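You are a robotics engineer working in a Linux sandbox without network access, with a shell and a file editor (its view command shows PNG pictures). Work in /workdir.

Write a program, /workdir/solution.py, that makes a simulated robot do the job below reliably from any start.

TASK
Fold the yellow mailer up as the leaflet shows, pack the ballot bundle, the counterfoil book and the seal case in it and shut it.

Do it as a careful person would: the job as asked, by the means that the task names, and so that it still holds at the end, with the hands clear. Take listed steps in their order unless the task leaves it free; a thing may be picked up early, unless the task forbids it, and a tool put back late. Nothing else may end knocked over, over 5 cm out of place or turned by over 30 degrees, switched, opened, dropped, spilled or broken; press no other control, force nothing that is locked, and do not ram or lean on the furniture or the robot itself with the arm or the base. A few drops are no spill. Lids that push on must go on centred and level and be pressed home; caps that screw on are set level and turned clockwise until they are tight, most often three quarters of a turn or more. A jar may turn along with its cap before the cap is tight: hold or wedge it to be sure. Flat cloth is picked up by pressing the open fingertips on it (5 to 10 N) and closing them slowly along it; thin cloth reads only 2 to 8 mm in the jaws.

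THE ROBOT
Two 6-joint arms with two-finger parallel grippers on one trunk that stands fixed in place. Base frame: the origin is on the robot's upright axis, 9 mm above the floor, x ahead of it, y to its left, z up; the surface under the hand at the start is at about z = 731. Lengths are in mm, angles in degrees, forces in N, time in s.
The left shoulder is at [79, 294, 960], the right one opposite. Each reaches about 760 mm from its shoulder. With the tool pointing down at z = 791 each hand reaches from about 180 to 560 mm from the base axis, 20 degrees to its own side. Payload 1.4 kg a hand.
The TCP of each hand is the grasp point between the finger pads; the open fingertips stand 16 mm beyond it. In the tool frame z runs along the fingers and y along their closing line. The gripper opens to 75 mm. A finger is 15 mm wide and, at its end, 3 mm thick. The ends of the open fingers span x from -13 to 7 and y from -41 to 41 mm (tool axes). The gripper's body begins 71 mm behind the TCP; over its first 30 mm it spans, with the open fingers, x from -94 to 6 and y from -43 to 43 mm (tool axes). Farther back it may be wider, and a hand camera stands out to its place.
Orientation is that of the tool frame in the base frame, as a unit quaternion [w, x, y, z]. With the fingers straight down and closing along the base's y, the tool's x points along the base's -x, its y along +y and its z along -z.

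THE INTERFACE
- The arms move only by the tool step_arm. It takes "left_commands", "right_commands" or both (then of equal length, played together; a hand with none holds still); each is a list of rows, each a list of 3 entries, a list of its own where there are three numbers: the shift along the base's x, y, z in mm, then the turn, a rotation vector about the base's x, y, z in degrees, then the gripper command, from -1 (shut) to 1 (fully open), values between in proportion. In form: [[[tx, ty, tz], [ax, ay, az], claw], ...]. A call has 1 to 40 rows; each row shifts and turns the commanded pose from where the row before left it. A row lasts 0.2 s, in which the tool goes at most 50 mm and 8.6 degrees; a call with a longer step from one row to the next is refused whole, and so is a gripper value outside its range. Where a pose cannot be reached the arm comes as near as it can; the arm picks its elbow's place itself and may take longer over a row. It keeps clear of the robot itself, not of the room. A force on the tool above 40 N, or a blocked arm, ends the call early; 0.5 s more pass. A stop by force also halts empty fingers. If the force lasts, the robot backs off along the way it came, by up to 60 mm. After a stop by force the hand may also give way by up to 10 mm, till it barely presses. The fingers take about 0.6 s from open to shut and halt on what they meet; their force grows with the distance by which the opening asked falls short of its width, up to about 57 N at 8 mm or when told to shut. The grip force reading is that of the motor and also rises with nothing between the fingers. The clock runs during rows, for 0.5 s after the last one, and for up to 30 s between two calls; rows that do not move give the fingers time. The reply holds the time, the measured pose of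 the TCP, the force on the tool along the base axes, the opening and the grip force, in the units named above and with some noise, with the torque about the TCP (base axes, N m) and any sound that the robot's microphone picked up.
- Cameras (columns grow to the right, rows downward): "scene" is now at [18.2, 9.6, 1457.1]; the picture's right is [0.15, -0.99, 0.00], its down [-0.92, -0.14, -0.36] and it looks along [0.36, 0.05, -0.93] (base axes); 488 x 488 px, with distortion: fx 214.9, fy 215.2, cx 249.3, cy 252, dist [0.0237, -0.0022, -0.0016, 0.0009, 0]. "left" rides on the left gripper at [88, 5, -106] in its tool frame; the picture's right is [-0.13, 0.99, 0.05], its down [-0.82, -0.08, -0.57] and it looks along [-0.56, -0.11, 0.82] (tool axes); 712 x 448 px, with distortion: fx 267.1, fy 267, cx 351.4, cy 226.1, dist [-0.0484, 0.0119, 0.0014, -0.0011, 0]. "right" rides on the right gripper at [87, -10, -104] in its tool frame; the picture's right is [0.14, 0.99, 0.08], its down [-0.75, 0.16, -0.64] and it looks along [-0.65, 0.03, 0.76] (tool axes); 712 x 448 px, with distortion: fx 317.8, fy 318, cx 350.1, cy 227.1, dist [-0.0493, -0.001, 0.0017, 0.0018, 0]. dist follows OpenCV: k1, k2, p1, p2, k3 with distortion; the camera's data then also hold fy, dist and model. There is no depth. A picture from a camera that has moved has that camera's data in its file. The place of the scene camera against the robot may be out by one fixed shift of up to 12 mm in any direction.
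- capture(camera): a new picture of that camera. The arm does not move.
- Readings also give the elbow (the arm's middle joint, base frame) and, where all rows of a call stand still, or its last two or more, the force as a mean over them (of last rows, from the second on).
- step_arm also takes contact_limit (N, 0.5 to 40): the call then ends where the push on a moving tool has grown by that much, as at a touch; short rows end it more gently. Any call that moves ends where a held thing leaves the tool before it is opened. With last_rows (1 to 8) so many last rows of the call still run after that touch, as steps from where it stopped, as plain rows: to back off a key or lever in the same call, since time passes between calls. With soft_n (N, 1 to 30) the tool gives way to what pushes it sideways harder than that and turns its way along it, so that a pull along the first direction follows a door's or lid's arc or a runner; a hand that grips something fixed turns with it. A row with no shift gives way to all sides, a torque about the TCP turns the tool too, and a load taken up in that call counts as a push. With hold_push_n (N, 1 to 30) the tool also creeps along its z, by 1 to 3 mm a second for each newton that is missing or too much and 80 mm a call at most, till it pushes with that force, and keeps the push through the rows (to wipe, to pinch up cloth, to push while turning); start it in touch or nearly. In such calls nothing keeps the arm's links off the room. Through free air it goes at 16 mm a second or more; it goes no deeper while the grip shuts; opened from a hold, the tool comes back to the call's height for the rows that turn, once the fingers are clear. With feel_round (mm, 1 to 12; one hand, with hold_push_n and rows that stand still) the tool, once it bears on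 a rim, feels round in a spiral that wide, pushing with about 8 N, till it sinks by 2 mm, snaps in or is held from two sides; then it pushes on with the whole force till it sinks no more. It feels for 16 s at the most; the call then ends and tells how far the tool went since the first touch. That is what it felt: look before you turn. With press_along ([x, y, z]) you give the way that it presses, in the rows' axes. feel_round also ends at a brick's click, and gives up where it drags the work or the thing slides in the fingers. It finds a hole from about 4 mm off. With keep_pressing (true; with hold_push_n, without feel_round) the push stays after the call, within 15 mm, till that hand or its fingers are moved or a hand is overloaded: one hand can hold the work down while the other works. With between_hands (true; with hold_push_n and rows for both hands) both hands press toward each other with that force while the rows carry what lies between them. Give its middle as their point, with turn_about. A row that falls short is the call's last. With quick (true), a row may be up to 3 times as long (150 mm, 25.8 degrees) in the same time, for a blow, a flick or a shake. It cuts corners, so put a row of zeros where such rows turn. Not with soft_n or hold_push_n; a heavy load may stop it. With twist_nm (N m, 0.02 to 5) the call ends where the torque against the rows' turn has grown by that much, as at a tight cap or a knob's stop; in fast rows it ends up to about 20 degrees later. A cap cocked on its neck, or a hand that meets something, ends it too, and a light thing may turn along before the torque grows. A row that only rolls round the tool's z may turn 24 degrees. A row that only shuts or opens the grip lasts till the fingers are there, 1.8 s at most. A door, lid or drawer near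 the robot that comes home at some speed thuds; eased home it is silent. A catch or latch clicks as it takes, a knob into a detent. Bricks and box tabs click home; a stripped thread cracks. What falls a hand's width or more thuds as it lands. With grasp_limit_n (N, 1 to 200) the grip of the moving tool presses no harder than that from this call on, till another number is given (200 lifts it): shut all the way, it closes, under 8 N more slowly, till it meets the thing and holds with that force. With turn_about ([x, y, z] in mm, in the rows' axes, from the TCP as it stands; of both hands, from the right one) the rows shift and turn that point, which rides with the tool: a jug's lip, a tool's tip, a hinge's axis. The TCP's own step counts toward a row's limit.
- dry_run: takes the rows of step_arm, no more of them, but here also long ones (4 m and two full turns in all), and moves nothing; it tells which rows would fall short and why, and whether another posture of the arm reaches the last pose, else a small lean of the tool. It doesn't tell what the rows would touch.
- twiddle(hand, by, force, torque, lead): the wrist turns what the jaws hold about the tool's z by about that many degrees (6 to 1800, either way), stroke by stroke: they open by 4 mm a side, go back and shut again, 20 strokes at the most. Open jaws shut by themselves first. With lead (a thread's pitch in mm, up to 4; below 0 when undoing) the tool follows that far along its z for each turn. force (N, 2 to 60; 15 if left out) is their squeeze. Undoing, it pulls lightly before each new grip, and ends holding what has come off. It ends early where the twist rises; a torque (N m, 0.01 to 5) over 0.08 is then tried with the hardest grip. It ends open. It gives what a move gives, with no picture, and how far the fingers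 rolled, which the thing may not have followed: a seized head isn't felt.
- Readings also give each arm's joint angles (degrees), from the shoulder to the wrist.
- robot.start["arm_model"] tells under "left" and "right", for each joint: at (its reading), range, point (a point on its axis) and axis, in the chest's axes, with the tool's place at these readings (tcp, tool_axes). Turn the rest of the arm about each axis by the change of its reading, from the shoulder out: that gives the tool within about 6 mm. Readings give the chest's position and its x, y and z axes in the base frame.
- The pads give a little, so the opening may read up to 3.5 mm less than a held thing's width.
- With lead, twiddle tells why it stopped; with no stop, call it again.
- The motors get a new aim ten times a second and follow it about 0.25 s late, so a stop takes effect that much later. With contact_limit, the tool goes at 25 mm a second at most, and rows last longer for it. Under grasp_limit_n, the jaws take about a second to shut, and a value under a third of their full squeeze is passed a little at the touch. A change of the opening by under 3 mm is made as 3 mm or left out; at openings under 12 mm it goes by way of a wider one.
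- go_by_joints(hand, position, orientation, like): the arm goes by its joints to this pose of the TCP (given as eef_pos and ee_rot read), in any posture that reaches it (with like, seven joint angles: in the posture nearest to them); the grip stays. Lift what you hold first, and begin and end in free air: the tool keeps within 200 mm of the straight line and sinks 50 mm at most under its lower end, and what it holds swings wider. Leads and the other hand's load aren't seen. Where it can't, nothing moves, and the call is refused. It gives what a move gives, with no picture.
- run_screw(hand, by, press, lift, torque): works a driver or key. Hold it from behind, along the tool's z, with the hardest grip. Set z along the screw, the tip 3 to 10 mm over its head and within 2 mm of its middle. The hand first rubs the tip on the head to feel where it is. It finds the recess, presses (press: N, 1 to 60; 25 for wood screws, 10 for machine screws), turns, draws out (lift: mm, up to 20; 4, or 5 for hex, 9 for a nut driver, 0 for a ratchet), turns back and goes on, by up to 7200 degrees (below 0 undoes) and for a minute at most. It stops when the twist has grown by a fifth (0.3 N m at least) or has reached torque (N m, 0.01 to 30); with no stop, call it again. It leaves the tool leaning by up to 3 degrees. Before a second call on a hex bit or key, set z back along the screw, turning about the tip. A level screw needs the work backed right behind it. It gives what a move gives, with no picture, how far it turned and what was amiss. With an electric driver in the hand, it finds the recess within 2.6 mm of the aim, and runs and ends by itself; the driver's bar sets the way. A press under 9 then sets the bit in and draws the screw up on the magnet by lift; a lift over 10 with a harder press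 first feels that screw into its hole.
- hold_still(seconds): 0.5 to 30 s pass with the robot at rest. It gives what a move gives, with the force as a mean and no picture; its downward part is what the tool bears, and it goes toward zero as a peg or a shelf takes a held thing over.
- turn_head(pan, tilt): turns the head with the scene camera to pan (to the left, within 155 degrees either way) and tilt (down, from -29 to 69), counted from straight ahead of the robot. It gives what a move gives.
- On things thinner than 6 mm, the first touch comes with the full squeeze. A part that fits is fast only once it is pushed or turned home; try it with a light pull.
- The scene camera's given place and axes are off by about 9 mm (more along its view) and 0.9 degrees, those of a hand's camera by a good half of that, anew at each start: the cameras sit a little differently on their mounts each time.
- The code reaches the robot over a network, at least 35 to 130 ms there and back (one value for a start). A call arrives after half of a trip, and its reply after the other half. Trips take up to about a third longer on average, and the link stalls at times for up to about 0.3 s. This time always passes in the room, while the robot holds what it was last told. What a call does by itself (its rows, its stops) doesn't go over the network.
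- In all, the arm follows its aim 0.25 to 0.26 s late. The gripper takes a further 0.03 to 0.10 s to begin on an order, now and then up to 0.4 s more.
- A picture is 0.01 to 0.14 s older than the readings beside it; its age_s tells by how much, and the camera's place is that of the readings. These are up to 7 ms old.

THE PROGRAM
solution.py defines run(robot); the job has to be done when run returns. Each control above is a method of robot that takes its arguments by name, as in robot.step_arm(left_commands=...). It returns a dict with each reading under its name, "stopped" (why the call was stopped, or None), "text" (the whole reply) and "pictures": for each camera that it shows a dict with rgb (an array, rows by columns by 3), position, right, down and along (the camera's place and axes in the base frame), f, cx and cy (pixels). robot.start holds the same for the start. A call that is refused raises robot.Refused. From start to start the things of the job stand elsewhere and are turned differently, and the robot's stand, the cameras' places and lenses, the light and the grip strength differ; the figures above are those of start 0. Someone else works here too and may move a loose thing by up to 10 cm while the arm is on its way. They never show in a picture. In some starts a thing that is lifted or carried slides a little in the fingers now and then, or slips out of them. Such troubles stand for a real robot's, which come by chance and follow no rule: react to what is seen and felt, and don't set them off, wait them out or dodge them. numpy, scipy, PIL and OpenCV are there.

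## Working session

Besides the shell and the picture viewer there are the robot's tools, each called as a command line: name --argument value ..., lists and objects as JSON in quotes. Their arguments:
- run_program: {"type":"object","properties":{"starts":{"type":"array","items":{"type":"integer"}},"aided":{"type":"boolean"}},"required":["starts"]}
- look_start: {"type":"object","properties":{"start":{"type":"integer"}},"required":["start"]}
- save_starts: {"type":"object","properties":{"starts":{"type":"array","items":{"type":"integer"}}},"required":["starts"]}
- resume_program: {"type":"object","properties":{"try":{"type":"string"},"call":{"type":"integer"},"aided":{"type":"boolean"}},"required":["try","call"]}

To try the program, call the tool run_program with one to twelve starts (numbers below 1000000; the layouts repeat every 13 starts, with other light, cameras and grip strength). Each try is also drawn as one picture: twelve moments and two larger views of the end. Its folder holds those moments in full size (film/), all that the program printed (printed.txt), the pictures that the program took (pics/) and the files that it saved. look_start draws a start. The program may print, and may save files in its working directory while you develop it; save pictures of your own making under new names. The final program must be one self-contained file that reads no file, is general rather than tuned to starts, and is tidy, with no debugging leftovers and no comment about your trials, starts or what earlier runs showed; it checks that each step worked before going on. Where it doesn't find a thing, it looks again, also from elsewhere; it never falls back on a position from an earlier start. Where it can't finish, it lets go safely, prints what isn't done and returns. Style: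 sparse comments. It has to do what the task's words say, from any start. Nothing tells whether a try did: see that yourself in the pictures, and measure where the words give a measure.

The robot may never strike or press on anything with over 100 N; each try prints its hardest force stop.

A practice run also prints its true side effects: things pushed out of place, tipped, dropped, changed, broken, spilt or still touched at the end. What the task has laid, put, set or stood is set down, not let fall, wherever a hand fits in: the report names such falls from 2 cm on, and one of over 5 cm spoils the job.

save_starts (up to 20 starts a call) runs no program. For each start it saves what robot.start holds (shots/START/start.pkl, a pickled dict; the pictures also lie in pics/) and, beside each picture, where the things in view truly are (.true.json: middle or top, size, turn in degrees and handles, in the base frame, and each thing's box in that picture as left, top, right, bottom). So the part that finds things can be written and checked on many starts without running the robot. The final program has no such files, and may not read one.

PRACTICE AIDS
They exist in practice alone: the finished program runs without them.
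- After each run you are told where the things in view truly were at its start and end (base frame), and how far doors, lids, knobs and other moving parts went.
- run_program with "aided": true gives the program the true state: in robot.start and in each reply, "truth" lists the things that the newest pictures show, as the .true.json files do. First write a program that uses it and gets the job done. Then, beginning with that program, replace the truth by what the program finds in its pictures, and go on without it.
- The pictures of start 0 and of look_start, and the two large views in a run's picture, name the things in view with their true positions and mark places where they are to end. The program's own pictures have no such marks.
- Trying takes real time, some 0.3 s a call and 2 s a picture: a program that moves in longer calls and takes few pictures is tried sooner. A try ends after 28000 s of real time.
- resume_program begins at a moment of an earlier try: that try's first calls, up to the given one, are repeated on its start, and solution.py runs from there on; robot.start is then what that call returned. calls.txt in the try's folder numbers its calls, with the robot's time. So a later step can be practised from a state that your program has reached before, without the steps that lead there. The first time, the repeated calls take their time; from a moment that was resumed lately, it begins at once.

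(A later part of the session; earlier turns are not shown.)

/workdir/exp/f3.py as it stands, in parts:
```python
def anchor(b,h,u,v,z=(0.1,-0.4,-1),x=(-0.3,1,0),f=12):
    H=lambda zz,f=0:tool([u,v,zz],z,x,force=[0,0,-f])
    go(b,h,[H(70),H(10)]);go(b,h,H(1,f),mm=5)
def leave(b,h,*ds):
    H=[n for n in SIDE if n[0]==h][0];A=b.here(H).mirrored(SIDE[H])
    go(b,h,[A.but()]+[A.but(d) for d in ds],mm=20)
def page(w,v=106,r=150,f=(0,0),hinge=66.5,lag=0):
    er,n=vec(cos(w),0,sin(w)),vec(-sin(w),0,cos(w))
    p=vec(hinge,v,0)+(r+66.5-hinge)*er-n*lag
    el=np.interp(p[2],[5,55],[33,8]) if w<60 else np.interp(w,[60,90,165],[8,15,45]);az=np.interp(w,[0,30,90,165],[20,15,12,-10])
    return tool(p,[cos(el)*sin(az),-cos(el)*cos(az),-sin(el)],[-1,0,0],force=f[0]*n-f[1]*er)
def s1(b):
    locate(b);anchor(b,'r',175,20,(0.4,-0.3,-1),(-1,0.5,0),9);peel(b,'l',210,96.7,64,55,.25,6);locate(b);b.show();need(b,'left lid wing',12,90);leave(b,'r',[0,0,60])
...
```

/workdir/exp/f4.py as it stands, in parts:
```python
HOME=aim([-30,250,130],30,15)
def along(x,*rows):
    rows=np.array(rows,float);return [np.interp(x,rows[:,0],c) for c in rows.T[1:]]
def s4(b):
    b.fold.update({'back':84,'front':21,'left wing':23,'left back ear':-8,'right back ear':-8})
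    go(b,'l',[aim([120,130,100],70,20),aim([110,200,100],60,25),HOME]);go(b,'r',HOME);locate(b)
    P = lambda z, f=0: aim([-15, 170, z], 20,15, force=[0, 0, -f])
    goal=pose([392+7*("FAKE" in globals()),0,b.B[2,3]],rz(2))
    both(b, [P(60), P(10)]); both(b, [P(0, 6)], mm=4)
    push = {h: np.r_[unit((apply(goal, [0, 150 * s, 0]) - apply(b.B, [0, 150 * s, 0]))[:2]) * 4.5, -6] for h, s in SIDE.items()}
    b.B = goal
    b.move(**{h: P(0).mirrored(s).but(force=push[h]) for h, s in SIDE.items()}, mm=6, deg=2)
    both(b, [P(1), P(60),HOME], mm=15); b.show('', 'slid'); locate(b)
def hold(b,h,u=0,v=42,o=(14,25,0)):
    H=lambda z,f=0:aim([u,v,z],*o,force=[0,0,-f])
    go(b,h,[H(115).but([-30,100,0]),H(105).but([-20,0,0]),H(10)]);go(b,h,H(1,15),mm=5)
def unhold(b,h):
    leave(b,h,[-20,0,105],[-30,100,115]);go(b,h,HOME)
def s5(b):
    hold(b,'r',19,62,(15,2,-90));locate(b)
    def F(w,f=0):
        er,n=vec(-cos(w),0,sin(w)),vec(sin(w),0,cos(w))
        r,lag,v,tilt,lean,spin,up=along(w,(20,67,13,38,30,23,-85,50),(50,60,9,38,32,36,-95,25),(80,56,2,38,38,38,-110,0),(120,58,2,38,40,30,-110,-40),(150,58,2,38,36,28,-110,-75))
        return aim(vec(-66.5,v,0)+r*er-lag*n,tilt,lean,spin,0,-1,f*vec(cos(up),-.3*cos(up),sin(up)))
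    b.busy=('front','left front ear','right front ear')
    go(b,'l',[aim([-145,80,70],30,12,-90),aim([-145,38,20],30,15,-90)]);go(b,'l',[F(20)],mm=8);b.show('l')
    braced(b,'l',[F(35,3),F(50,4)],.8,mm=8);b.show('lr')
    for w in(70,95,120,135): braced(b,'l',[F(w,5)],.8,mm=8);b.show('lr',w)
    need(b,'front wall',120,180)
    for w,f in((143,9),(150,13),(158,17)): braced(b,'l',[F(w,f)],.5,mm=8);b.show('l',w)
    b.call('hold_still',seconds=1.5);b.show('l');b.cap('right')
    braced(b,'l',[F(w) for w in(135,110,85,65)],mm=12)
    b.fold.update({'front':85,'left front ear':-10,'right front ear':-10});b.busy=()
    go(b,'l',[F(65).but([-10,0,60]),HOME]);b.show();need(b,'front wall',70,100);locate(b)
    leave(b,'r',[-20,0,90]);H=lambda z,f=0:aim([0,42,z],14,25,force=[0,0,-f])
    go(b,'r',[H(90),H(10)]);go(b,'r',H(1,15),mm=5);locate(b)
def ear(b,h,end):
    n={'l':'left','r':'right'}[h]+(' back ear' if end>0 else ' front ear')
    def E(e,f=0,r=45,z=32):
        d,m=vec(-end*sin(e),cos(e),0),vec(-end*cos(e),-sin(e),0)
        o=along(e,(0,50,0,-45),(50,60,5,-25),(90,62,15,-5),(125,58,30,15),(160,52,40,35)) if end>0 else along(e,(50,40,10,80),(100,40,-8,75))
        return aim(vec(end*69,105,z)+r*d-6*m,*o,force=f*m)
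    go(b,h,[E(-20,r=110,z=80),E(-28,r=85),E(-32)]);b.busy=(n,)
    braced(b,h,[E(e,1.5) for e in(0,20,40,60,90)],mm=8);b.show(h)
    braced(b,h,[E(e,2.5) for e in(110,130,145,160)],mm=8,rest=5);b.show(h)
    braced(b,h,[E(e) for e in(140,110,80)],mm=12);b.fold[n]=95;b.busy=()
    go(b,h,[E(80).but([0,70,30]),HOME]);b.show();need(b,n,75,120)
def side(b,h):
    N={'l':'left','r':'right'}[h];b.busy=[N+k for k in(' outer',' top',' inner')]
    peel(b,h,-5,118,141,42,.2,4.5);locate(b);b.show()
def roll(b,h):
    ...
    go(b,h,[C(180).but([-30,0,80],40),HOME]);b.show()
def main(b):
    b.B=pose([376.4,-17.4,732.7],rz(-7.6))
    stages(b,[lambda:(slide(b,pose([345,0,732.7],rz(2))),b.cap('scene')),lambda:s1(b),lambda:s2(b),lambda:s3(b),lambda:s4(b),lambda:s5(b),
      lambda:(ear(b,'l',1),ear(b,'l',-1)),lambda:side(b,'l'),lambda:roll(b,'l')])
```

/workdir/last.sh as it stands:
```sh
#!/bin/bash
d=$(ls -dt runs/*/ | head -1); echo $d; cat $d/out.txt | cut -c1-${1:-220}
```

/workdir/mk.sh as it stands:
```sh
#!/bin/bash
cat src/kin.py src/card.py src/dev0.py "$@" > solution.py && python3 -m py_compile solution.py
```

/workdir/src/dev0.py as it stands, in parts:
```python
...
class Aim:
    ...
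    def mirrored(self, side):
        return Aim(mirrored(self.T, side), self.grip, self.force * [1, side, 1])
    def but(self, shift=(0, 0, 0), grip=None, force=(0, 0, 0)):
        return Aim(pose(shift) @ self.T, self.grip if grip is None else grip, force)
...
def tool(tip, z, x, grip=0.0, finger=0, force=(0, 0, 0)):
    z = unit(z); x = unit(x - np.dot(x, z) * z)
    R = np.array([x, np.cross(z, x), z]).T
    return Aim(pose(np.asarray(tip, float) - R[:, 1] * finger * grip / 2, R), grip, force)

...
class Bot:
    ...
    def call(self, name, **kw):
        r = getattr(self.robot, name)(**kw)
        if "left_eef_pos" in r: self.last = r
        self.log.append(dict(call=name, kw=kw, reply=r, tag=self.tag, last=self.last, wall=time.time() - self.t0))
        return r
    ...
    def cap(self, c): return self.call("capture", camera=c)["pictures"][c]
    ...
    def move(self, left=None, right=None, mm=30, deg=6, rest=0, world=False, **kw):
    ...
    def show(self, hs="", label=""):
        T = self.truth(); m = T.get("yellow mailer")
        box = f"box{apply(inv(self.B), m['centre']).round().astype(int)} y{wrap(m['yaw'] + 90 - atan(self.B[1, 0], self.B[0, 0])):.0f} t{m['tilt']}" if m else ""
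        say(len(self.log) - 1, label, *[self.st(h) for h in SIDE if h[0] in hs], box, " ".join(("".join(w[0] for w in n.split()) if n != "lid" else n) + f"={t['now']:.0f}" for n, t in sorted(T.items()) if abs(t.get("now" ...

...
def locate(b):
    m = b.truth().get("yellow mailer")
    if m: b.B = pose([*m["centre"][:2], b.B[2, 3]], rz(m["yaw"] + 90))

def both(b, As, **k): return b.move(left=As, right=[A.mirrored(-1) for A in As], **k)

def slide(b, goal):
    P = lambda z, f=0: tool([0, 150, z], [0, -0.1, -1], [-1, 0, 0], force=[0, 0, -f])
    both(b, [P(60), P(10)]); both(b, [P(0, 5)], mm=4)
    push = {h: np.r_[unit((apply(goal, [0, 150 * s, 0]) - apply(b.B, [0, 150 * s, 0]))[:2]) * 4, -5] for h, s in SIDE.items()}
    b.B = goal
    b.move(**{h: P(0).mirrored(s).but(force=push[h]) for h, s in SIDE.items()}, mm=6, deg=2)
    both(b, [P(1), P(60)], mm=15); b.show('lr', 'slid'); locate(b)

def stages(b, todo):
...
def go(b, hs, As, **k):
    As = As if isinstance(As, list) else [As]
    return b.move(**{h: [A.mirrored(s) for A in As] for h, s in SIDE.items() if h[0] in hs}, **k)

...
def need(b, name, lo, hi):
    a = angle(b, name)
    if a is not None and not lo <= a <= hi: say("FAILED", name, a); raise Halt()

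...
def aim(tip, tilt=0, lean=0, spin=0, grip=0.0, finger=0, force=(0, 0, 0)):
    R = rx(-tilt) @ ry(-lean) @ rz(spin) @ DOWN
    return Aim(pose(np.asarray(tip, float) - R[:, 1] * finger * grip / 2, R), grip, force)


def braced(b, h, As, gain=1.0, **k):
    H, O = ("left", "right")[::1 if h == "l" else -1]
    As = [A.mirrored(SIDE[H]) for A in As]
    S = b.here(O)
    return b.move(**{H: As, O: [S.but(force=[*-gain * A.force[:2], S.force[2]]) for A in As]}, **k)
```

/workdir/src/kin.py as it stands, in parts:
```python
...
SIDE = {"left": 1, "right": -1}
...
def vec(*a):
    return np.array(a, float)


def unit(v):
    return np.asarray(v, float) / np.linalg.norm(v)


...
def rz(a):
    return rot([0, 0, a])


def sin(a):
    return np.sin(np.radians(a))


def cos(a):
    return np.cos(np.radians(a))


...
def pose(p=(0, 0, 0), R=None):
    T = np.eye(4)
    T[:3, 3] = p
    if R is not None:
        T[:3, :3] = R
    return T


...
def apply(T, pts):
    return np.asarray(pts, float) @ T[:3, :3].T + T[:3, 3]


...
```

resume_program --try "037_start0" --call 56 --aided true

```text
start 0: the program ran to its end; ended at 143 s after 14 calls; force stops 0; side effects: returns is still touched; returns front is still touched; picture: runs/043_start0/film.png
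truly, at the start (base frame, mm): yellow mailer middle [376.0, -17.0, 733.0], turned -98.0 degrees; ballot bundle middle [529.0, 334.0, 739.0], turned 98.0 degrees; yellow mailer inside top [380.0, -18.0, 734.0], turned -98.0 degrees; counterfoil book middle [549.0, -268.0, 739.0], turned 46.0 degrees; seal case middle [283.0, 393.0, 739.0], turned 85.0 degrees; yellow mailer left inner wall middle [406.0, 205.0, 733.0], turned to 0.0 degrees (shut 90.0, open 0.0); yellow mailer left wall top middle [401.0, 166.0, 733.0], turned to 0.0 degrees (shut 90.0, open 0.0); yellow mailer left front ear middle [294.0, 130.0, 733.0], turned to -0.0 degrees (shut 90.0, open 0.0); yellow mailer left outer wall middle [396.0, 126.0, 733.0], turned to 0.0 degrees (shut 90.0, open 0.0); yellow mailer left back ear middle [495.0, 103.0, 733.0], turned to 0.0 degrees (shut 90.0, open 0.0); yellow mailer front wall middle [275.0, -4.0, 733.0], turned to 0.0 degrees (shut 90.0, open 0.0); yellow mailer right inner wall middle [347.0, -240.0, 733.0], turned to 0.0 degrees (shut 90.0, open 0.0); yellow mailer right wall top middle [352.0, -201.0, 733.0], turned to 0.0 degrees (shut 90.0, open 0.0); yellow mailer back wall middle [479.0, -31.0, 733.0], turned to 0.0 degrees (shut 90.0, open 0.0); yellow mailer left lid wing middle [596.0, 79.0, 733.0], turned to 0.0 degrees (shut 90.0, open 0.0); yellow mailer right outer wall middle [357.0, -161.0, 733.0], turned to -0.0 degrees (shut 90.0, open 0.0)
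truly, at the end (base frame, mm): yellow mailer middle [419.0, 8.0, 733.0], turned -103.0 degrees; ballot bundle middle [529.0, 334.0, 739.0], turned 98.0 degrees; yellow mailer inside top [423.0, 7.0, 734.0], turned -103.0 degrees; counterfoil book middle [549.0, -268.0, 739.0], turned 46.0 degrees; seal case middle [283.0, 393.0, 739.0], turned 85.0 degrees; yellow mailer front wall middle [345.0, 24.0, 768.0], turned to 74.9 degrees (shut 90.0, open 0.0); yellow mailer right outer wall middle [388.0, -134.0, 733.0], turned to 0.0 degrees (shut 90.0, open 0.0); yellow mailer right back ear middle [467.0, -141.0, 766.0], turned to -8.4 degrees (shut 90.0, open 0.0); yellow mailer left front ear middle [375.0, 156.0, 767.0], turned to 0.0 degrees (shut 90.0, open 0.0); yellow mailer back wall middle [493.0, -8.0, 768.0], turned to 76.7 degrees (shut 90.0, open 0.0); yellow mailer right front ear middle [316.0, -108.0, 767.0], turned to 0.2 degrees (shut 90.0, open 0.0); yellow mailer right wall top middle [379.0, -173.0, 733.0], turned to 0.3 degrees (shut 90.0, open 0.0); yellow mailer left outer wall middle [451.0, 149.0, 733.0], turned to 0.0 degrees (shut 90.0, open 0.0); yellow mailer right inner wall middle [371.0, -211.0, 733.0], turned to 0.3 degrees (shut 90.0, open 0.0); yellow mailer right lid wing middle [487.0, -135.0, 868.0], turned to 1.3 degrees (shut 90.0, open 0.0); yellow mailer lid middle [515.0, -13.0, 867.0], turned to 0.5 degrees (shut 90.0, open 0.0)
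truly, parts that move: yellow mailer left inner wall turns from 90 (shut) to 0 (open) degrees: 0 at the start, 0 to 0 on the way, -0 at the end; yellow mailer left wall top turns from 90 (shut) to 0 (open) degrees: 0 at the start, 0 to 0.2 on the way, 0.2 at the end; yellow mailer left front ear turns from 90 (shut) to 0 (open) degrees: -0 at the start, -0 to -0 on the way, 0 at the end; yellow mailer left outer wall turns from 90 (shut) to 0 (open) degrees: 0 at the start, 0 to 0 on the way, 0 at the end; yellow mailer left back ear turns from 90 (shut) to 0 (open) degrees: 0 at the start, 0 to 0 on the way, 0 at the end; yellow mailer front wall turns from 90 (shut) to 0 (open) degrees: 0 at the start, 0 to 74.9 on the way, 74.9 at the end; yellow mailer right inner wall turns from 90 (shut) to 0 (open) degrees: 0 at the start, 0 to 0.3 on the way, 0.3 at the end; yellow mailer right wall top turns from 90 (shut) to 0 (open) degrees: 0 at the start, 0 to 0.3 on the way, 0.3 at the end
```

```bash
cd /workdir && ./last.sh 220
```

```text
runs/043_start0/
-- 5
62  l[-137.1   40.5    7.3] e[-3.1  2.5 -3.4] F[0 0 1] box[0 0 0] y0 t0 bw=77 fw=21 lid=1 rbe=-8 rlw=1
63  l[-105.7   40.8   43.7] e[6.2 2.8 3.5] F[-2  2  1] r[  9.8 -65.2  -1.1] e[-9.2 -3.2 -2.1] F[ 3 -1 20] box[0 0 0] y0 t0 bw=77 fw=55 lid=1 rbe=-8 rlw=1
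64 70 l[-90.7  40.8  48.9] e[-0.5  2.8 -3.4] F[-3  0 -1] r[  9.8 -64.7  -0.6] e[-9.2 -2.7 -1.6] F[ 1 -1 17] box[1 1 0] y-1 t0 bw=77 fw=64 lid=1 rbe=-8 rlw=1
65 95 l[-71.1  45.7  44.5] e[ -7.5   7.7 -12.3] F[-6  1  0] r[ 12.4 -62.5  -0.3] e[-6.6 -0.5 -1.3] F[ 2 -1 16] box[12  3  0] y-6 t0 bw=77 fw=66 rbe=-8 rlw=1
66 120 l[-55.9  47.8  32.7] e[-16.7   9.8 -18.5] F[-5  3  1] r[ 13.8 -62.1  -0.9] e[-5.2 -0.1 -1.9] F[ 2  1 18] box[18  5  0] y-9 t0 bw=77 fw=71 rbe=-8 rlw=1
67 135 l[-47.4  48.9  21.5] e[-20.5  10.9 -21. ] F[-6  1  2] r[ 15.2 -61.9  -0.5] e[-3.8  0.1 -1.5] F[ 1  1 17] box[20  5  0] y-11 t0 bw=77 fw=75 rbe=-8 rlw=1
FAILED front wall 74.9
70 HALT l[-47.4  48.9  21.5] e[-20.5  10.9 -21. ] F[-6  1  2] r[ 15.2 -61.9  -0.5] e[-3.8  0.1 -1.5] F[ 1  1 17] box[20  5  0] y-11 t0 bw=77 fw=75 rbe=-8 rlw=1
wall 25
```

```bash
cd /workdir && python3 - <<'E'
s=open('exp/f4.py').read()
a=s.index('def s5(b):');e=s.index('def ear(')
s=s[:a]+'''def s5(b):
    hold(b,'r',16,18,(22,17,0));locate(b)
    def F(w,f=0):
        er,n=vec(-cos(w),0,sin(w)),vec(sin(w),0,cos(w))
        r,lag,v,tilt,lean,up=along(w,(20,67,13,38,32,27,50),(50,62,9,38,35,33,25),(80,58,2,38,38,35,0),(120,60,2,38,40,35,-40),(150,60,2,38,35,35,-80))
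        return aim(vec(-66.5,v,0)+r*er-lag*n,tilt,lean,-90,20,-1,f*vec(cos(up),0,sin(up)))
    b.busy=('front','left front ear','right front ear')
    go(b,'l',[aim([-145,80,80],30,15,-90,20,-1),aim([-145,38,20],30,18,-90,20,-1)]);go(b,'l',[F(20)],mm=8);b.show('l')
    braced(b,'l',[F(35,3),F(50,4)],.7,mm=8);b.show('lr')
    for w in(70,95,115,130): braced(b,'l',[F(w,5)],.7,mm=8);b.show('lr',w)
    need(b,'front wall',120,180)
    leave(b,'r',[0,30,50],[-20,100,100]);b.show('l')
    for w,f in((140,8),(150,13),(158,17)): go(b,'l',[F(w,f)],mm=8);b.show('l',w)
    b.call('hold_still',seconds=1.5);b.show('l');b.cap('right')
    go(b,'l',[F(w) for w in(135,110,85,65)],mm=12)
    b.fold.update({'front':85,'left front ear':-10,'right front ear':-10});b.busy=()
    go(b,'l',[F(65).but([-10,0,60]),HOME]);b.show();need(b,'front wall',65,100)
    locate(b);hold(b,'r');locate(b)
'''+s[e:]
s=s.replace("'back':84","'back':78")
open('exp/f4.py','w').write(s)
E
./mk.sh exp/f3.py exp/f4.py && python3 fake.py 69 | head -20
```

```text
call 70 right {'finger/lid': -1, 'plate/lid': 0, 'plate/right wing': 0, 'finger/back': 8}
call 71 right {'finger/back': 1, 'finger/lid': -1, 'plate/lid': -1, 'plate/right wing': -1, 'plate/back': 6}
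call 76 {'left plate': 10}
call 77 {'left plate': 8}
call 78 right {'finger/back': 1, 'plate/back': 6, 'finger/lid': -1, 'plate/lid': -1, 'plate/right wing': 0}
call 80 right {'finger/back': 1, 'plate/back': 6, 'finger/lid': -1, 'plate/lid': -1, 'plate/right wing': 0}
call 82 right {'finger/back': 1, 'plate/back': 6, 'finger/lid': -1, 'plate/lid': -1, 'plate/right wing': 0}
call 84 right {'finger/back': 1, 'plate/back': 6, 'finger/lid': -1, 'plate/lid': -1, 'plate/right wing': 0}
call 86 right {'finger/back': 1, 'plate/back': 6, 'finger/lid': -1, 'plate/lid': -1, 'plate/right wing': 0}
call 88 right {'finger/back': 1, 'plate/back': 6, 'finger/lid': -1, 'plate/lid': -1, 'plate/right wing': 0, 'finger/right wing': 0}
call 100 left {'tip/front': 9}
call 108 left {'finger/left back ear': -1, 'tip/left back ear': 6}
call 116 left {'tip/left front ear': 9, 'finger/left front ear': 5}
call 119 left {'finger/front': 10}
call 136 left {'tip/left front ear': -1, 'finger/left front ear': 0}
call 139 left {'tip/left front ear': 5}
call 140 left {'tip/left front ear': 8}
call 141 left {'tip/left front ear': 9}
call 142 left {'tip/left front ear': -1, 'finger/left front ear': 0, 'tip/left back ear': 9, 'finger/left back ear': 7}
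call 143 left {'tip/left front ear': -1, 'finger/left front ear': -1, 'tip/left back ear': 9, 'finger/left back ear': 7}
```

```bash
cd /workdir && python3 - <<'E'
s=open('exp/f4.py').read()
tail=s[s.index('def ear('):s.index('def main(')]
head='''HOME=aim([-30,250,130],30,15)
def along(x,*rows):
    rows=np.array(rows,float);return [np.interp(x,rows[:,0],c) for c in rows.T[1:]]
def shift(b,x,y=0,yaw=0):
    go(b,'lr',HOME);locate(b)
    P = lambda z, f=0: aim([-5, 195, z], 15,10, force=[0, 0, -f])
    goal=pose([x,y,b.B[2,3]],rz(yaw))
    both(b, [P(80), P(10)]); both(b, [P(0, 6)], mm=4)
    push = {h: np.r_[goal[:2,:2].T@unit((apply(goal, [0, 190 * s, 0]) - apply(b.B, [0, 190 * s, 0]))[:2]) * 4, -6] for h, s in SIDE.items()}
    b.B = goal
    b.move(**{h: P(0).mirrored(s).but(force=push[h]) for h, s in SIDE.items()}, mm=6, deg=2)
    both(b, [P(1), P(80),HOME], mm=15); b.show('', 'slid'); locate(b)
def hold(b,h,u=0,v=42,o=(14,25,0),f=15):
    H=lambda z,f=0:aim([u,v,z],*o,force=[0,0,-f])
    go(b,h,[H(115).but([-30,100,0]),H(105).but([-20,0,0]),H(10)]);go(b,h,H(1,f),mm=5)
def unhold(b,h):
    leave(b,h,[-20,0,105],[-30,100,115]);go(b,h,HOME)
def s2(b):
    anchor(b,'r',-85,10)
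    go(b,'l',[page(1,180).but([0,0,20]),page(1,175),page(1)],mm=8);b.show('l')
    for ws in((4,10),(20,30),(45,60,70)): go(b,'l',[page(w,f=(1,0),hinge=-66.5) for w in ws],mm=15);b.show('l',ws[-1])
    go(b,'l',[page(w,hinge=-66.5) for w in (45,30,15,8,4)]+[page(2),page(2,130),page(2,180),page(2,190).but([0,0,50])],mm=20);b.show('l')
    leave(b,'r',[0,0,80]);b.fold.update({'front':21,'left wing':21})
def front(b):
    hold(b,'r',75,15,(25,10,-30));locate(b)
    def F(w,f=0):
        er,n=vec(-cos(w),0,sin(w)),vec(sin(w),0,cos(w))
        r,lag,v,tilt,lean,up=along(w,(20,67,13,28,30,29,50),(50,62,9,28,30,33,25),(80,58,2,28,30,35,0),(120,60,2,28,30,35,-40),(150,60,2,28,25,35,-80))
        return aim(vec(-66.5,v,0)+r*er-lag*n,tilt,lean,-90,20,-1,f*vec(cos(up),0,sin(up)))
    b.busy=('front','left front ear','right front ear')
    go(b,'l',[aim([-150,80,80],30,15,-90,20,-1),aim([-150,28,20],30,18,-90,20,-1)]);go(b,'l',[F(20)],mm=8);b.show('l')
    braced(b,'l',[F(35,3),F(50,4)],.8,mm=8);b.show('lr')
    for w in(70,95,115,130): braced(b,'l',[F(w,5)],.8,mm=8);b.show('lr',w)
    need(b,'front wall',120,180)
    for w,f in((140,8),(150,13),(158,17)): braced(b,'l',[F(w,f)],.5,mm=8);b.show('l',w)
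    b.call('hold_still',seconds=1.5);b.show('l');b.cap('right')
    braced(b,'l',[F(w) for w in(135,110,85,65)],mm=12)
    b.fold.update({'front':83,'left front ear':-10,'right front ear':-10});b.busy=()
    go(b,'l',[F(65).but([-10,0,60]),HOME]);b.show();need(b,'front wall',65,100)
    unhold(b,'r')
def back(b):
    locate(b);anchor(b,'r',30,185,(0.2,-0.45,-1),(-1,0.3,0),15);locate(b);b.show('r')
    go(b,'l',[page(1,190).but([0,0,50]),page(1,180).but([0,0,10])]);go(b,'l',[page(1,175),page(1)],mm=8);b.show('l')
    go(b,'l',[page(w,f=(1.5,0)) for w in(10,20)],mm=12);b.show('l')
    P=lambda w,r,f=(0,0):page(w,65,r,f,lag=4)
    go(b,'l',[P(25,175,(1.5,0))],mm=12);b.show('l')
    for S in(((45,190),(60,195)),((75,190),(90,175)),((105,160),(120,140),(128,120))): braced(b,'l',[P(w,r,(1.5,1.5*(w>50))) for w,r in S],mm=12);b.show('l')
    Q=lambda w,r,f:tool(vec(66.5+r*cos(w)+4*sin(w),50,r*sin(w)-4*cos(w)),[-0.05,-0.6,-1],[-1,0.3,0],force=[-f*.3,0,-f])
    go(b,'l',[Q(132,58,4)],mm=8);b.show('l')
    for w,f in((142,7),(152,12),(158,17)):
        go(b,'l',[Q(w,58,f)],mm=8);b.show('l',w)
    b.cap('right');b.show('l')
    go(b,'l',[Q(140,58,0),Q(125,65,0),P(110,90),P(90,100),P(70,100)],mm=12);b.show('l')
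    b.fold.update({'back':82,'left back ear':-8,'right back ear':-8})
    leave(b,'r',[0,0,50]);go(b,'l',[aim([120,130,100],70,20),aim([110,200,100],60,25),HOME]);need(b,'back wall',65,100)
'''
main='''def main(b):
    b.B=pose([376.4,-17.4,732.7],rz(-7.6))
    stages(b,[lambda:(slide(b,pose([345,0,732.7],rz(2))),b.cap('scene')),lambda:s1(b),lambda:(s2(b),shift(b,405)),lambda:front(b),lambda:shift(b,360),lambda:back(b),lambda:(shift(b,395),hold(b,'r'),locate(b)),
      lambda:(ear(b,'l',1),ear(b,'l',-1)),lambda:side(b,'l'),lambda:roll(b,'l')])
'''
f3=open('exp/f3.py').read()
open('exp/f6.py','w').write(f3[:f3.index('def s2(')]+head+tail+main)
E
./mk.sh exp/f6.py && python3 fake.py 17; grep "== mark" runs/030_start0/out.txt
```

```text
call 24 {'right plate': 10}
call 25 {'right plate': 11}
call 31 {'right plate': 11}
call 67 left {'tip/front': 8}
call 83 left {'finger/left wing': -1, 'tip/left wing': -1}
call 83 {'left table': 10}
call 84 left {'tip/left wing': 3, 'finger/left wing': -1}
call 85 left {'plate/left wing': 9}
call 100 right {'plate/right wing': 0}
call 115 left {'tip/left back ear': 9, 'finger/left back ear': 0}
call 118 left {'cam/front': 10}
call 123 left {'tip/left front ear': 8, 'finger/left front ear': 4}
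call 143 left {'tip/left front ear': -1, 'finger/left front ear': -1}
call 146 left {'tip/left front ear': 5}
call 147 left {'tip/left front ear': 8}
call 148 left {'tip/left front ear': 9}
call 149 left {'tip/left front ear': -1, 'finger/left front ear': 0, 'finger/left back ear': 4, 'tip/left back ear': 6}
call 150 left {'tip/left front ear': -1, 'finger/left front ear': -1, 'tip/left back ear': 6, 'finger/left back ear': 3}
call 151 left {'tip/left front ear': 4, 'finger/left front ear': 5, 'tip/left back ear': 8, 'finger/left back ear': 7}

time 254 calls 155
16 == mark t=31 box[0 0 0] y0 t0 llw=21
28 == mark t=58 box[1 0 0] y0 t0 bw=4 fw=15 llw=34 lid=2
44 == mark t=85 box[2 0 0] y-1 t0 fw=15 llw=27
```

```bash
cd /workdir && sed -i "s/leave(b,'r',\[0,0,50\]);go(b,'l',\[aim(\[120/leave(b,'r',[-5,20,25],[-50,60,80]);go(b,'l',[aim([120/" exp/f6.py && ./mk.sh exp/f6.py && python3 fake.py 95 | head -4
```

```text
call 100 right {'plate/right wing': 7}
call 115 left {'tip/left back ear': 9, 'finger/left back ear': 0}
call 118 left {'cam/front': 10}
call 123 left {'tip/left front ear': 8, 'finger/left front ear': 4}
```

resume_program --try "030_start0" --call 16 --aided true

```text
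start 0: the program ran to its end; ended at 171 s after 75 calls; force stops 0; side effects: returns right inner is still touched; returns left inner is still touched; picture: runs/044_start0/film.png
truly, at the start (base frame, mm): yellow mailer middle [376.0, -17.0, 733.0], turned -98.0 degrees; ballot bundle middle [529.0, 334.0, 739.0], turned 98.0 degrees; yellow mailer inside top [380.0, -18.0, 734.0], turned -98.0 degrees; counterfoil book middle [549.0, -268.0, 739.0], turned 46.0 degrees; seal case middle [283.0, 393.0, 739.0], turned 85.0 degrees; yellow mailer left inner wall middle [406.0, 205.0, 733.0], turned to 0.0 degrees (shut 90.0, open 0.0); yellow mailer left wall top middle [401.0, 166.0, 733.0], turned to 0.0 degrees (shut 90.0, open 0.0); yellow mailer left front ear middle [294.0, 130.0, 733.0], turned to -0.0 degrees (shut 90.0, open 0.0); yellow mailer left outer wall middle [396.0, 126.0, 733.0], turned to 0.0 degrees (shut 90.0, open 0.0); yellow mailer left back ear middle [495.0, 103.0, 733.0], turned to 0.0 degrees (shut 90.0, open 0.0); yellow mailer front wall middle [275.0, -4.0, 733.0], turned to 0.0 degrees (shut 90.0, open 0.0); yellow mailer right inner wall middle [347.0, -240.0, 733.0], turned to 0.0 degrees (shut 90.0, open 0.0); yellow mailer right wall top middle [352.0, -201.0, 733.0], turned to 0.0 degrees (shut 90.0, open 0.0); yellow mailer back wall middle [479.0, -31.0, 733.0], turned to 0.0 degrees (shut 90.0, open 0.0); yellow mailer left lid wing middle [596.0, 79.0, 733.0], turned to 0.0 degrees (shut 90.0, open 0.0); yellow mailer right outer wall middle [357.0, -161.0, 733.0], turned to -0.0 degrees (shut 90.0, open 0.0)
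truly, at the end (base frame, mm): yellow mailer middle [306.0, -17.0, 733.0], turned -69.0 degrees; ballot bundle middle [529.0, 334.0, 739.0], turned 98.0 degrees; yellow mailer inside top [310.0, -16.0, 734.0], turned -69.0 degrees; counterfoil book middle [549.0, -268.0, 739.0], turned 46.0 degrees; seal case middle [283.0, 393.0, 739.0], turned 85.0 degrees; yellow mailer left inner wall middle [226.0, 187.0, 765.0], turned to 0.4 degrees (shut 90.0, open 0.0); yellow mailer right wall top middle [374.0, -190.0, 735.0], turned to -0.3 degrees (shut 90.0, open 0.0); yellow mailer left wall top middle [240.0, 152.0, 754.0], turned to 0.0 degrees (shut 90.0, open 0.0); yellow mailer right inner wall middle [388.0, -226.0, 736.0], turned to 1.0 degrees (shut 90.0, open 0.0); yellow mailer right outer wall middle [359.0, -152.0, 734.0], turned to 1.6 degrees (shut 90.0, open 0.0); yellow mailer left outer wall middle [254.0, 116.0, 743.0], turned to 16.0 degrees (shut 90.0, open 0.0); yellow mailer right front ear middle [275.0, -169.0, 768.0], turned to -35.7 degrees (shut 90.0, open 0.0); yellow mailer left front ear middle [180.0, 72.0, 768.0], turned to -35.7 degrees (shut 90.0, open 0.0); yellow mailer right back ear middle [450.0, -106.0, 736.0], turned to 5.2 degrees (shut 90.0, open 0.0); yellow mailer left back ear middle [352.0, 145.0, 733.0], turned to -0.0 degrees (shut 90.0, open 0.0); yellow mailer front wall middle [244.0, -42.0, 769.0], turned to 89.4 degrees (shut 90.0, open 0.0)
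truly, parts that move: yellow mailer left inner wall turns from 90 (shut) to 0 (open) degrees: 0 at the start, 0 to 0.8 on the way, 0.4 at the end; yellow mailer left wall top turns from 90 (shut) to 0 (open) degrees: 0 at the start, -0.1 to 6.3 on the way, 0 at the end; yellow mailer left front ear turns from 90 (shut) to 0 (open) degrees: -0 at the start, -70.1 to 0.3 on the way, -35.7 at the end; yellow mailer left outer wall turns from 90 (shut) to 0 (open) degrees: 0 at the start, -0.3 to 64 on the way, 16 at the end; yellow mailer left back ear turns from 90 (shut) to 0 (open) degrees: 0 at the start, -5.1 to 0.6 on the way, -0 at the end; yellow mailer front wall turns from 90 (shut) to 0 (open) degrees: 0 at the start, 0 to 159 on the way, 89.4 at the end; yellow mailer right inner wall turns from 90 (shut) to 0 (open) degrees: 0 at the start, 0 to 9.6 on the way, 1 at the end; yellow mailer right wall top turns from 90 (shut) to 0 (open) degrees: 0 at the start, -0.4 to 13.4 on the way, -0.3 at the end
```

```bash
cd /workdir && ./last.sh 200
```

```text
runs/044_start0/
-- 2
20  l[217.4 111.9   0.5] e[ 0.9  5.9 -2.1] F[2 2 0] box[0 0 0] y0 t0 llw=47
21 10 l[213.3 108.6  47.6] e[ 1.1  2.6 -1.6] F[1 1 0] box[ 0 -1  8] y0 t7 bw=4 fw=7 llw=32 low=1 lid=2 row=1
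22 30 l[179.7 107.7 135.4] e[ 1.2  1.7 -6.1] F[ 0  0 -1] box[-6  0 27] y0 t24 bw=8 fw=24 llw=29 low=2 lid=4 row=2
23 70 l[ 33.6 107.9 265.7] e[ 3.3  1.9 -0.3] F[ 3  0 -1] box[-38   0  61] y1 t65 bw=9 fw=64 llw=26 low=2 lid=4 rfe=-1 row=2
24  l[217.7 190.1  52.7] e[ 1.3  0.1 -2.5] F[-2  0  0] box[ 0 -1 12] y0 t10 bw=-1 fw=10 llw=23 low=2 row=2
30 slid box[0 4 0] y-1 t0 fw=21
31 == mark t=70 box[0 0 0] y0 t0 fw=21
-- 3
39  l[-125.5   29.9   15.1] e[-0.3 -0.5  0.2] F[-1  0  4] box[0 0 0] y0 t0 fw=16
40  l[-95.8  26.9  56.2] e[ 9.1 -3.8  9.8] F[-3  0 -2] r[ 67.7 -17.4  -0.3] e[-7.3 -2.4 -1.3] F[ 0  0 13] box[1 0 3] y0 t2 bw=2 fw=50
41 70 l[-76.5  25.6  67.4] e[ 6.1 -5.3  8.3] F[-6  0  0] r[ 67.5 -16.9   0.2] e[-7.5 -1.9 -0.8] F[ 1  0 14] box[1 0 6] y0 t5 bw=6 fw=63 low=1 row=1
42 95 l[-55.7  26.5  63.1] e[-0.5 -4.4 -0.6] F[-5 -1  1] r[ 67.4 -16.9   0.1] e[-7.6 -1.9 -0.9] F[ 2  1 13] box[1 0 2] y0 t2 bw=2 fw=89 low=1 row=1
43 115 l[-41.7  27.5  55.5] e[-6.8 -3.3 -4.4] F[-7  1  6] r[ 68.  -17.2  -0.3] e[-7.  -2.2 -1.3] F[ 0  0 11] box[2 0 0] y0 t0 fw=106
44 130 l[-29.6  27.5  51. ] e[-8.4 -3.2 -1.3] F[-6  1  9] r[ 68.2 -17.4  -0.6] e[-6.8 -2.4 -1.6] F[ 1 -1 14] box[2 0 0] y0 t0 fw=120
45 140 l[-19.3  27.7  42.8] e[-5.7 -2.9 -2.4] F[-6  1 11] box[2 0 0] y0 t0 fw=135 lfe=-1 rfe=-1
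48 150 l[-15.2  27.3  34.7] e[-7.9 -3.1 -2.2] F[-7  1 18] box[2 0 0] y0 t0 fw=145 lfe=-21 rfe=-21
49 158 l[-13.   27.1  30.3] e[-9.6 -3.4  0.7] F[-10   1  20] box[2 0 0] y0 t0 fw=150 lfe=-37 rfe=-37
50  l[-10.6  26.9  24.3] e[-7.1 -3.5 -5.2] F[-5  0 14] box[2 0 0] y0 t0 fw=159 lfe=-70 rfe=-70
  >> 52  ['stopped in row 1 (left hand): the held thing left the tool; the commanded pose is now the measured one']
54  box[4 0 0] y0 t0 fw=90 lfe=-36
57 == mark t=114 box[4 0 0] y0 t0 fw=90 lfe=-36 rfe=-36
-- 4
63 slid box[15  2  0] y0 t0 fw=90 lfe=-36 rfe=-36
64 == mark t=126 box[0 0 0] y0 t0 fw=90 lfe=-36 rfe=-36
-- 5
67  r[  20.8 -188.    -1.9] e[-9.2 -3.  -2.9] F[-1 -2 22] box[0 0 0] y0 t0 fw=90 lfe=-36 rfe=-36
69  l[216.7 114.3  -0.9] e[ 0.2  8.3 -3.5] F[ 0  2 -1] box[0 0 0] y0 t0 llw=43 rfe=-36
70  l[207.  106.6  52.6] e[-0.5  0.6  1.3] F[ 2  1 -1] box[ 0 -3 30] y0 t11 bw=2 llw=25 rbe=2 rfe=-36 riw=1 row=4 rwt=6
71  l[229.1  80.1  76.4] e[ 2.3 15.1  6.1] F[-2  5  2] box[ 5 -6 45] y-1 t17 bw=2 llw=23 lid=1 rbe=4 rfe=-36 riw=3 row=7 rwt=7
72  l[158.8  65.8 157.8] e[-8.6  0.8 -9.1] F[ 3 -1 -2] box[  6 -23  88] y-1 t33 bw=3 llw=23 lid=1 rbe=3 rfe=-36 riw=10 row=10 rwt=13
73  l[ 86.4  78.6 175.3] e[15.9 13.6  0.3] F[6 5 2] box[-36 -32  97] y13 t39 bw=3 lbe=1 llw=30 rbe=9 rfe=-36 riw=10 row=17 rwt=13
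74  l[-5.4 72.3 84.8] e[ -1.2   7.3 -12.3] F[-2  4  2] box[-65 -26  49] y21 t21 bw=1 lbe=-5 llw=76 low=11 lwt=4 lid=2 rbe=11 rfe=-37 riw=3 row=14 rwt=5
75  l[ 8.4 66.2 27.1] e[-22.3  16.2 -18.7] F[-4  3  1] box[-67 -19  17] y21 t9 bw=1 lbe=-5 llw=129 low=54 lwt=6 rbe=8 rfe=-37 riw=2 row=9
76 142 l[ 8.8 68.3 16.9] e[-14.4  18.3 -22. ] F[3 2 0] box[-67 -18  10] y21 t6 lbe=-5 llw=113 low=58 lwt=6 rbe=6 rfe=-36 riw=2 row=6
78 152 l[ 0.5 72.5  3.3] e[-16.7  22.5 -27.4] F[3 1 2] box[-68 -18   2] y21 t1 lbe=-5 llw=65 low=63 lwt=6 rbe=5 rfe=-36 riw=2 row=1
80 158 l[-4.7 74.4 -1.5] e[-18.9  24.4 -27. ] F[ 6  2 10] box[-69 -19   0] y21 t0 llw=65 low=64 lwt=6 rbe=5 rfe=-36 riw=2
81  l[-4.7 74.4 -1.5] e[-18.9  24.4 -27. ] F[ 6  2 10] box[-69 -19   0] y21 t0 llw=65 low=64 lwt=6 rbe=5 rfe=-36 riw=2
83  l[102.2  65.7  88.1] e[-2.3  0.7 -4.5] F[-2  0  2] box[-69 -19   0] y22 t0 lbe=-1 llw=65 rbe=5 rfe=-36 riw=2 rlw=1
86 == mark t=167 box[-69 -19   0] y21 t0 fw=89 liw=1 llw=65 low=30 lwt=1 rbe=5 rfe=-36 riw=1 row=4
-- 6
  >> 88  ["left hand out of reach, approached as far as the arm can: row 9 (row 9: the arm would meet the robot's body; short by 23.0 mm and 0.0 degrees)"]
91 HALT l[ -7.9 197.5  28.7] e[0. 0. 0.] F[0 0 1] r[ -11.  -194.3    3.3] e[0. 0. 0.] F[1 0 1] box[0 0 0] y0 t0 fw=89 lfe=-36 low=16 rbe=5 rfe=-36 riw=1 row=2
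wall 171
```

```bash
cd /workdir && python3 - <<'E'
s=open('exp/f6.py').read()
a=s.index('def back(b):');e=s.index('    Q=lambda w,r,f:')
s=s[:a]+'''def back(b):
    hold(b,'r',15,5,(20,8,-75),12);locate(b);b.show('r')
    go(b,'l',[page(1,190).but([0,0,50]),page(1,180).but([0,0,10])]);go(b,'l',[page(1,175),page(1)],mm=8);b.show('l')
    for ws in((10,20,30),(45,60),(75,88)): braced(b,'l',[page(w,f=(2,0)) for w in ws],mm=12);b.show('l',ws[-1])
    braced(b,'l',[page(w) for w in (60,45,30,20)],mm=20);leave(b,'r',[0,0,50],[0,170,60]);b.show('l');need(b,'back wall',22,90)
    b.fold['back']=29
    locate(b);anchor(b,'r',10,190,(0.2,-0.45,-1),(-1,0.3,0),14);locate(b);b.show('r')
    P=lambda w,r,f=(0,0):page(w,65,r,f,lag=4)
    b.busy=('back','lid','left wing','tuck')
    go(b,'l',[page(20,r=200),P(22,200)],mm=15)
    go(b,'l',[P(w,r,(1.5,1.5)) for w,r in((45,200),(60,195),(75,190),(90,175),(105,160),(120,140),(128,120))],mm=12);b.show('l');need(b,'back wall',105,180)
'''+s[e:]
s=s.replace("b.fold.update({'back':82,","b.busy=();b.fold.update({'back':82,")
open('exp/f6.py','w').write(s)
E
./mk.sh exp/f6.py && python3 fake.py 78
```

```text
call 83 left {'finger/left wing': -1, 'tip/left wing': -1}
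call 83 {'left table': 10}
call 84 left {'tip/left wing': 3, 'finger/left wing': -1}
call 122 left {'tip/left back ear': 9, 'finger/left back ear': 0}
call 125 left {'cam/front': 10}
call 130 left {'tip/left front ear': 8, 'finger/left front ear': 4}
call 150 left {'tip/left front ear': -1, 'finger/left front ear': -1}
call 153 left {'tip/left front ear': 5}
call 154 left {'tip/left front ear': 8}
call 155 left {'tip/left front ear': 9}
call 156 left {'tip/left front ear': -1, 'finger/left front ear': 0, 'finger/left back ear': 4, 'tip/left back ear': 6}
call 157 left {'tip/left front ear': -1, 'finger/left front ear': -1, 'tip/left back ear': 6, 'finger/left back ear': 3}
call 158 left {'tip/left front ear': 4, 'finger/left front ear': 5, 'tip/left back ear': 8, 'finger/left back ear': 7}

time 274 calls 162
```

resume_program --try "044_start0" --call 64 --aided true

```text
start 0: the program ran to its end; ended at 278 s after 72 calls; force stops 0; side effects: returns is still touched; picture: runs/045_start0/film.png
truly, at the start (base frame, mm): yellow mailer middle [376.0, -17.0, 733.0], turned -98.0 degrees; ballot bundle middle [529.0, 334.0, 739.0], turned 98.0 degrees; yellow mailer inside top [380.0, -18.0, 734.0], turned -98.0 degrees; counterfoil book middle [549.0, -268.0, 739.0], turned 46.0 degrees; seal case middle [283.0, 393.0, 739.0], turned 85.0 degrees; yellow mailer left inner wall middle [406.0, 205.0, 733.0], turned to 0.0 degrees (shut 90.0, open 0.0); yellow mailer left wall top middle [401.0, 166.0, 733.0], turned to 0.0 degrees (shut 90.0, open 0.0); yellow mailer left front ear middle [294.0, 130.0, 733.0], turned to -0.0 degrees (shut 90.0, open 0.0); yellow mailer left outer wall middle [396.0, 126.0, 733.0], turned to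 0.0 degrees (shut 90.0, open 0.0); yellow mailer left back ear middle [495.0, 103.0, 733.0], turned to 0.0 degrees (shut 90.0, open 0.0); yellow mailer front wall middle [275.0, -4.0, 733.0], turned to 0.0 degrees (shut 90.0, open 0.0); yellow mailer right inner wall middle [347.0, -240.0, 733.0], turned to 0.0 degrees (shut 90.0, open 0.0); yellow mailer right wall top middle [352.0, -201.0, 733.0], turned to 0.0 degrees (shut 90.0, open 0.0); yellow mailer back wall middle [479.0, -31.0, 733.0], turned to 0.0 degrees (shut 90.0, open 0.0); yellow mailer left lid wing middle [596.0, 79.0, 733.0], turned to 0.0 degrees (shut 90.0, open 0.0); yellow mailer right outer wall middle [357.0, -161.0, 733.0], turned to -0.0 degrees (shut 90.0, open 0.0)
truly, at the end (base frame, mm): yellow mailer middle [387.0, 1.0, 733.0], turned -90.0 degrees; ballot bundle middle [529.0, 334.0, 739.0], turned 98.0 degrees; yellow mailer inside top [391.0, 1.0, 734.0], turned -90.0 degrees; seal case middle [283.0, 393.0, 739.0], turned 85.0 degrees; yellow mailer front wall middle [316.0, 1.0, 769.0], turned to 81.8 degrees (shut 90.0, open 0.0); yellow mailer right outer wall middle [387.0, -144.0, 733.0], turned to 0.0 degrees (shut 90.0, open 0.0); yellow mailer back wall middle [468.0, 1.0, 767.0], turned to 67.8 degrees (shut 90.0, open 0.0); yellow mailer right front ear middle [298.0, -128.0, 765.0], turned to -35.5 degrees (shut 90.0, open 0.0); yellow mailer right back ear middle [472.0, -134.0, 763.0], turned to -11.0 degrees (shut 90.0, open 0.0); yellow mailer right wall top middle [387.0, -184.0, 733.0], turned to -0.1 degrees (shut 90.0, open 0.0); yellow mailer left inner wall middle [388.0, 225.0, 733.0], turned to 0.0 degrees (shut 90.0, open 0.0); yellow mailer left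 wall top middle [388.0, 186.0, 733.0], turned to 0.0 degrees (shut 90.0, open 0.0); yellow mailer left front ear middle [342.0, 120.0, 771.0], turned to 62.3 degrees (shut 90.0, open 0.0); yellow mailer right inner wall middle [387.0, -223.0, 733.0], turned to 0.1 degrees (shut 90.0, open 0.0); yellow mailer left back ear middle [440.0, 111.0, 777.0], turned to 79.2 degrees (shut 90.0, open 0.0); yellow mailer lid middle [505.0, 1.0, 861.0], turned to 0.6 degrees (shut 90.0, open 0.0)
truly, parts that move: yellow mailer left inner wall turns from 90 (shut) to 0 (open) degrees: 0 at the start, 0 to 0.4 on the way, 0 at the end; yellow mailer left wall top turns from 90 (shut) to 0 (open) degrees: 0 at the start, -0.1 to 0.2 on the way, 0 at the end; yellow mailer left front ear turns from 90 (shut) to 0 (open) degrees: -0 at the start, -70.1 to 171.9 on the way, 62.3 at the end; yellow mailer left outer wall turns from 90 (shut) to 0 (open) degrees: 0 at the start, -0.1 to 2.2 on the way, -0 at the end; yellow mailer left back ear turns from 90 (shut) to 0 (open) degrees: 0 at the start, -24.7 to 149.3 on the way, 79.2 at the end; yellow mailer front wall turns from 90 (shut) to 0 (open) degrees: 0 at the start, 0 to 159 on the way, 81.8 at the end; yellow mailer right inner wall turns from 90 (shut) to 0 (open) degrees: 0 at the start, 0 to 0.4 on the way, 0.1 at the end; yellow mailer right wall top turns from 90 (shut) to 0 (open) degrees: 0 at the start, -0.3 to 0.1 on the way, -0.1 at the end
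```

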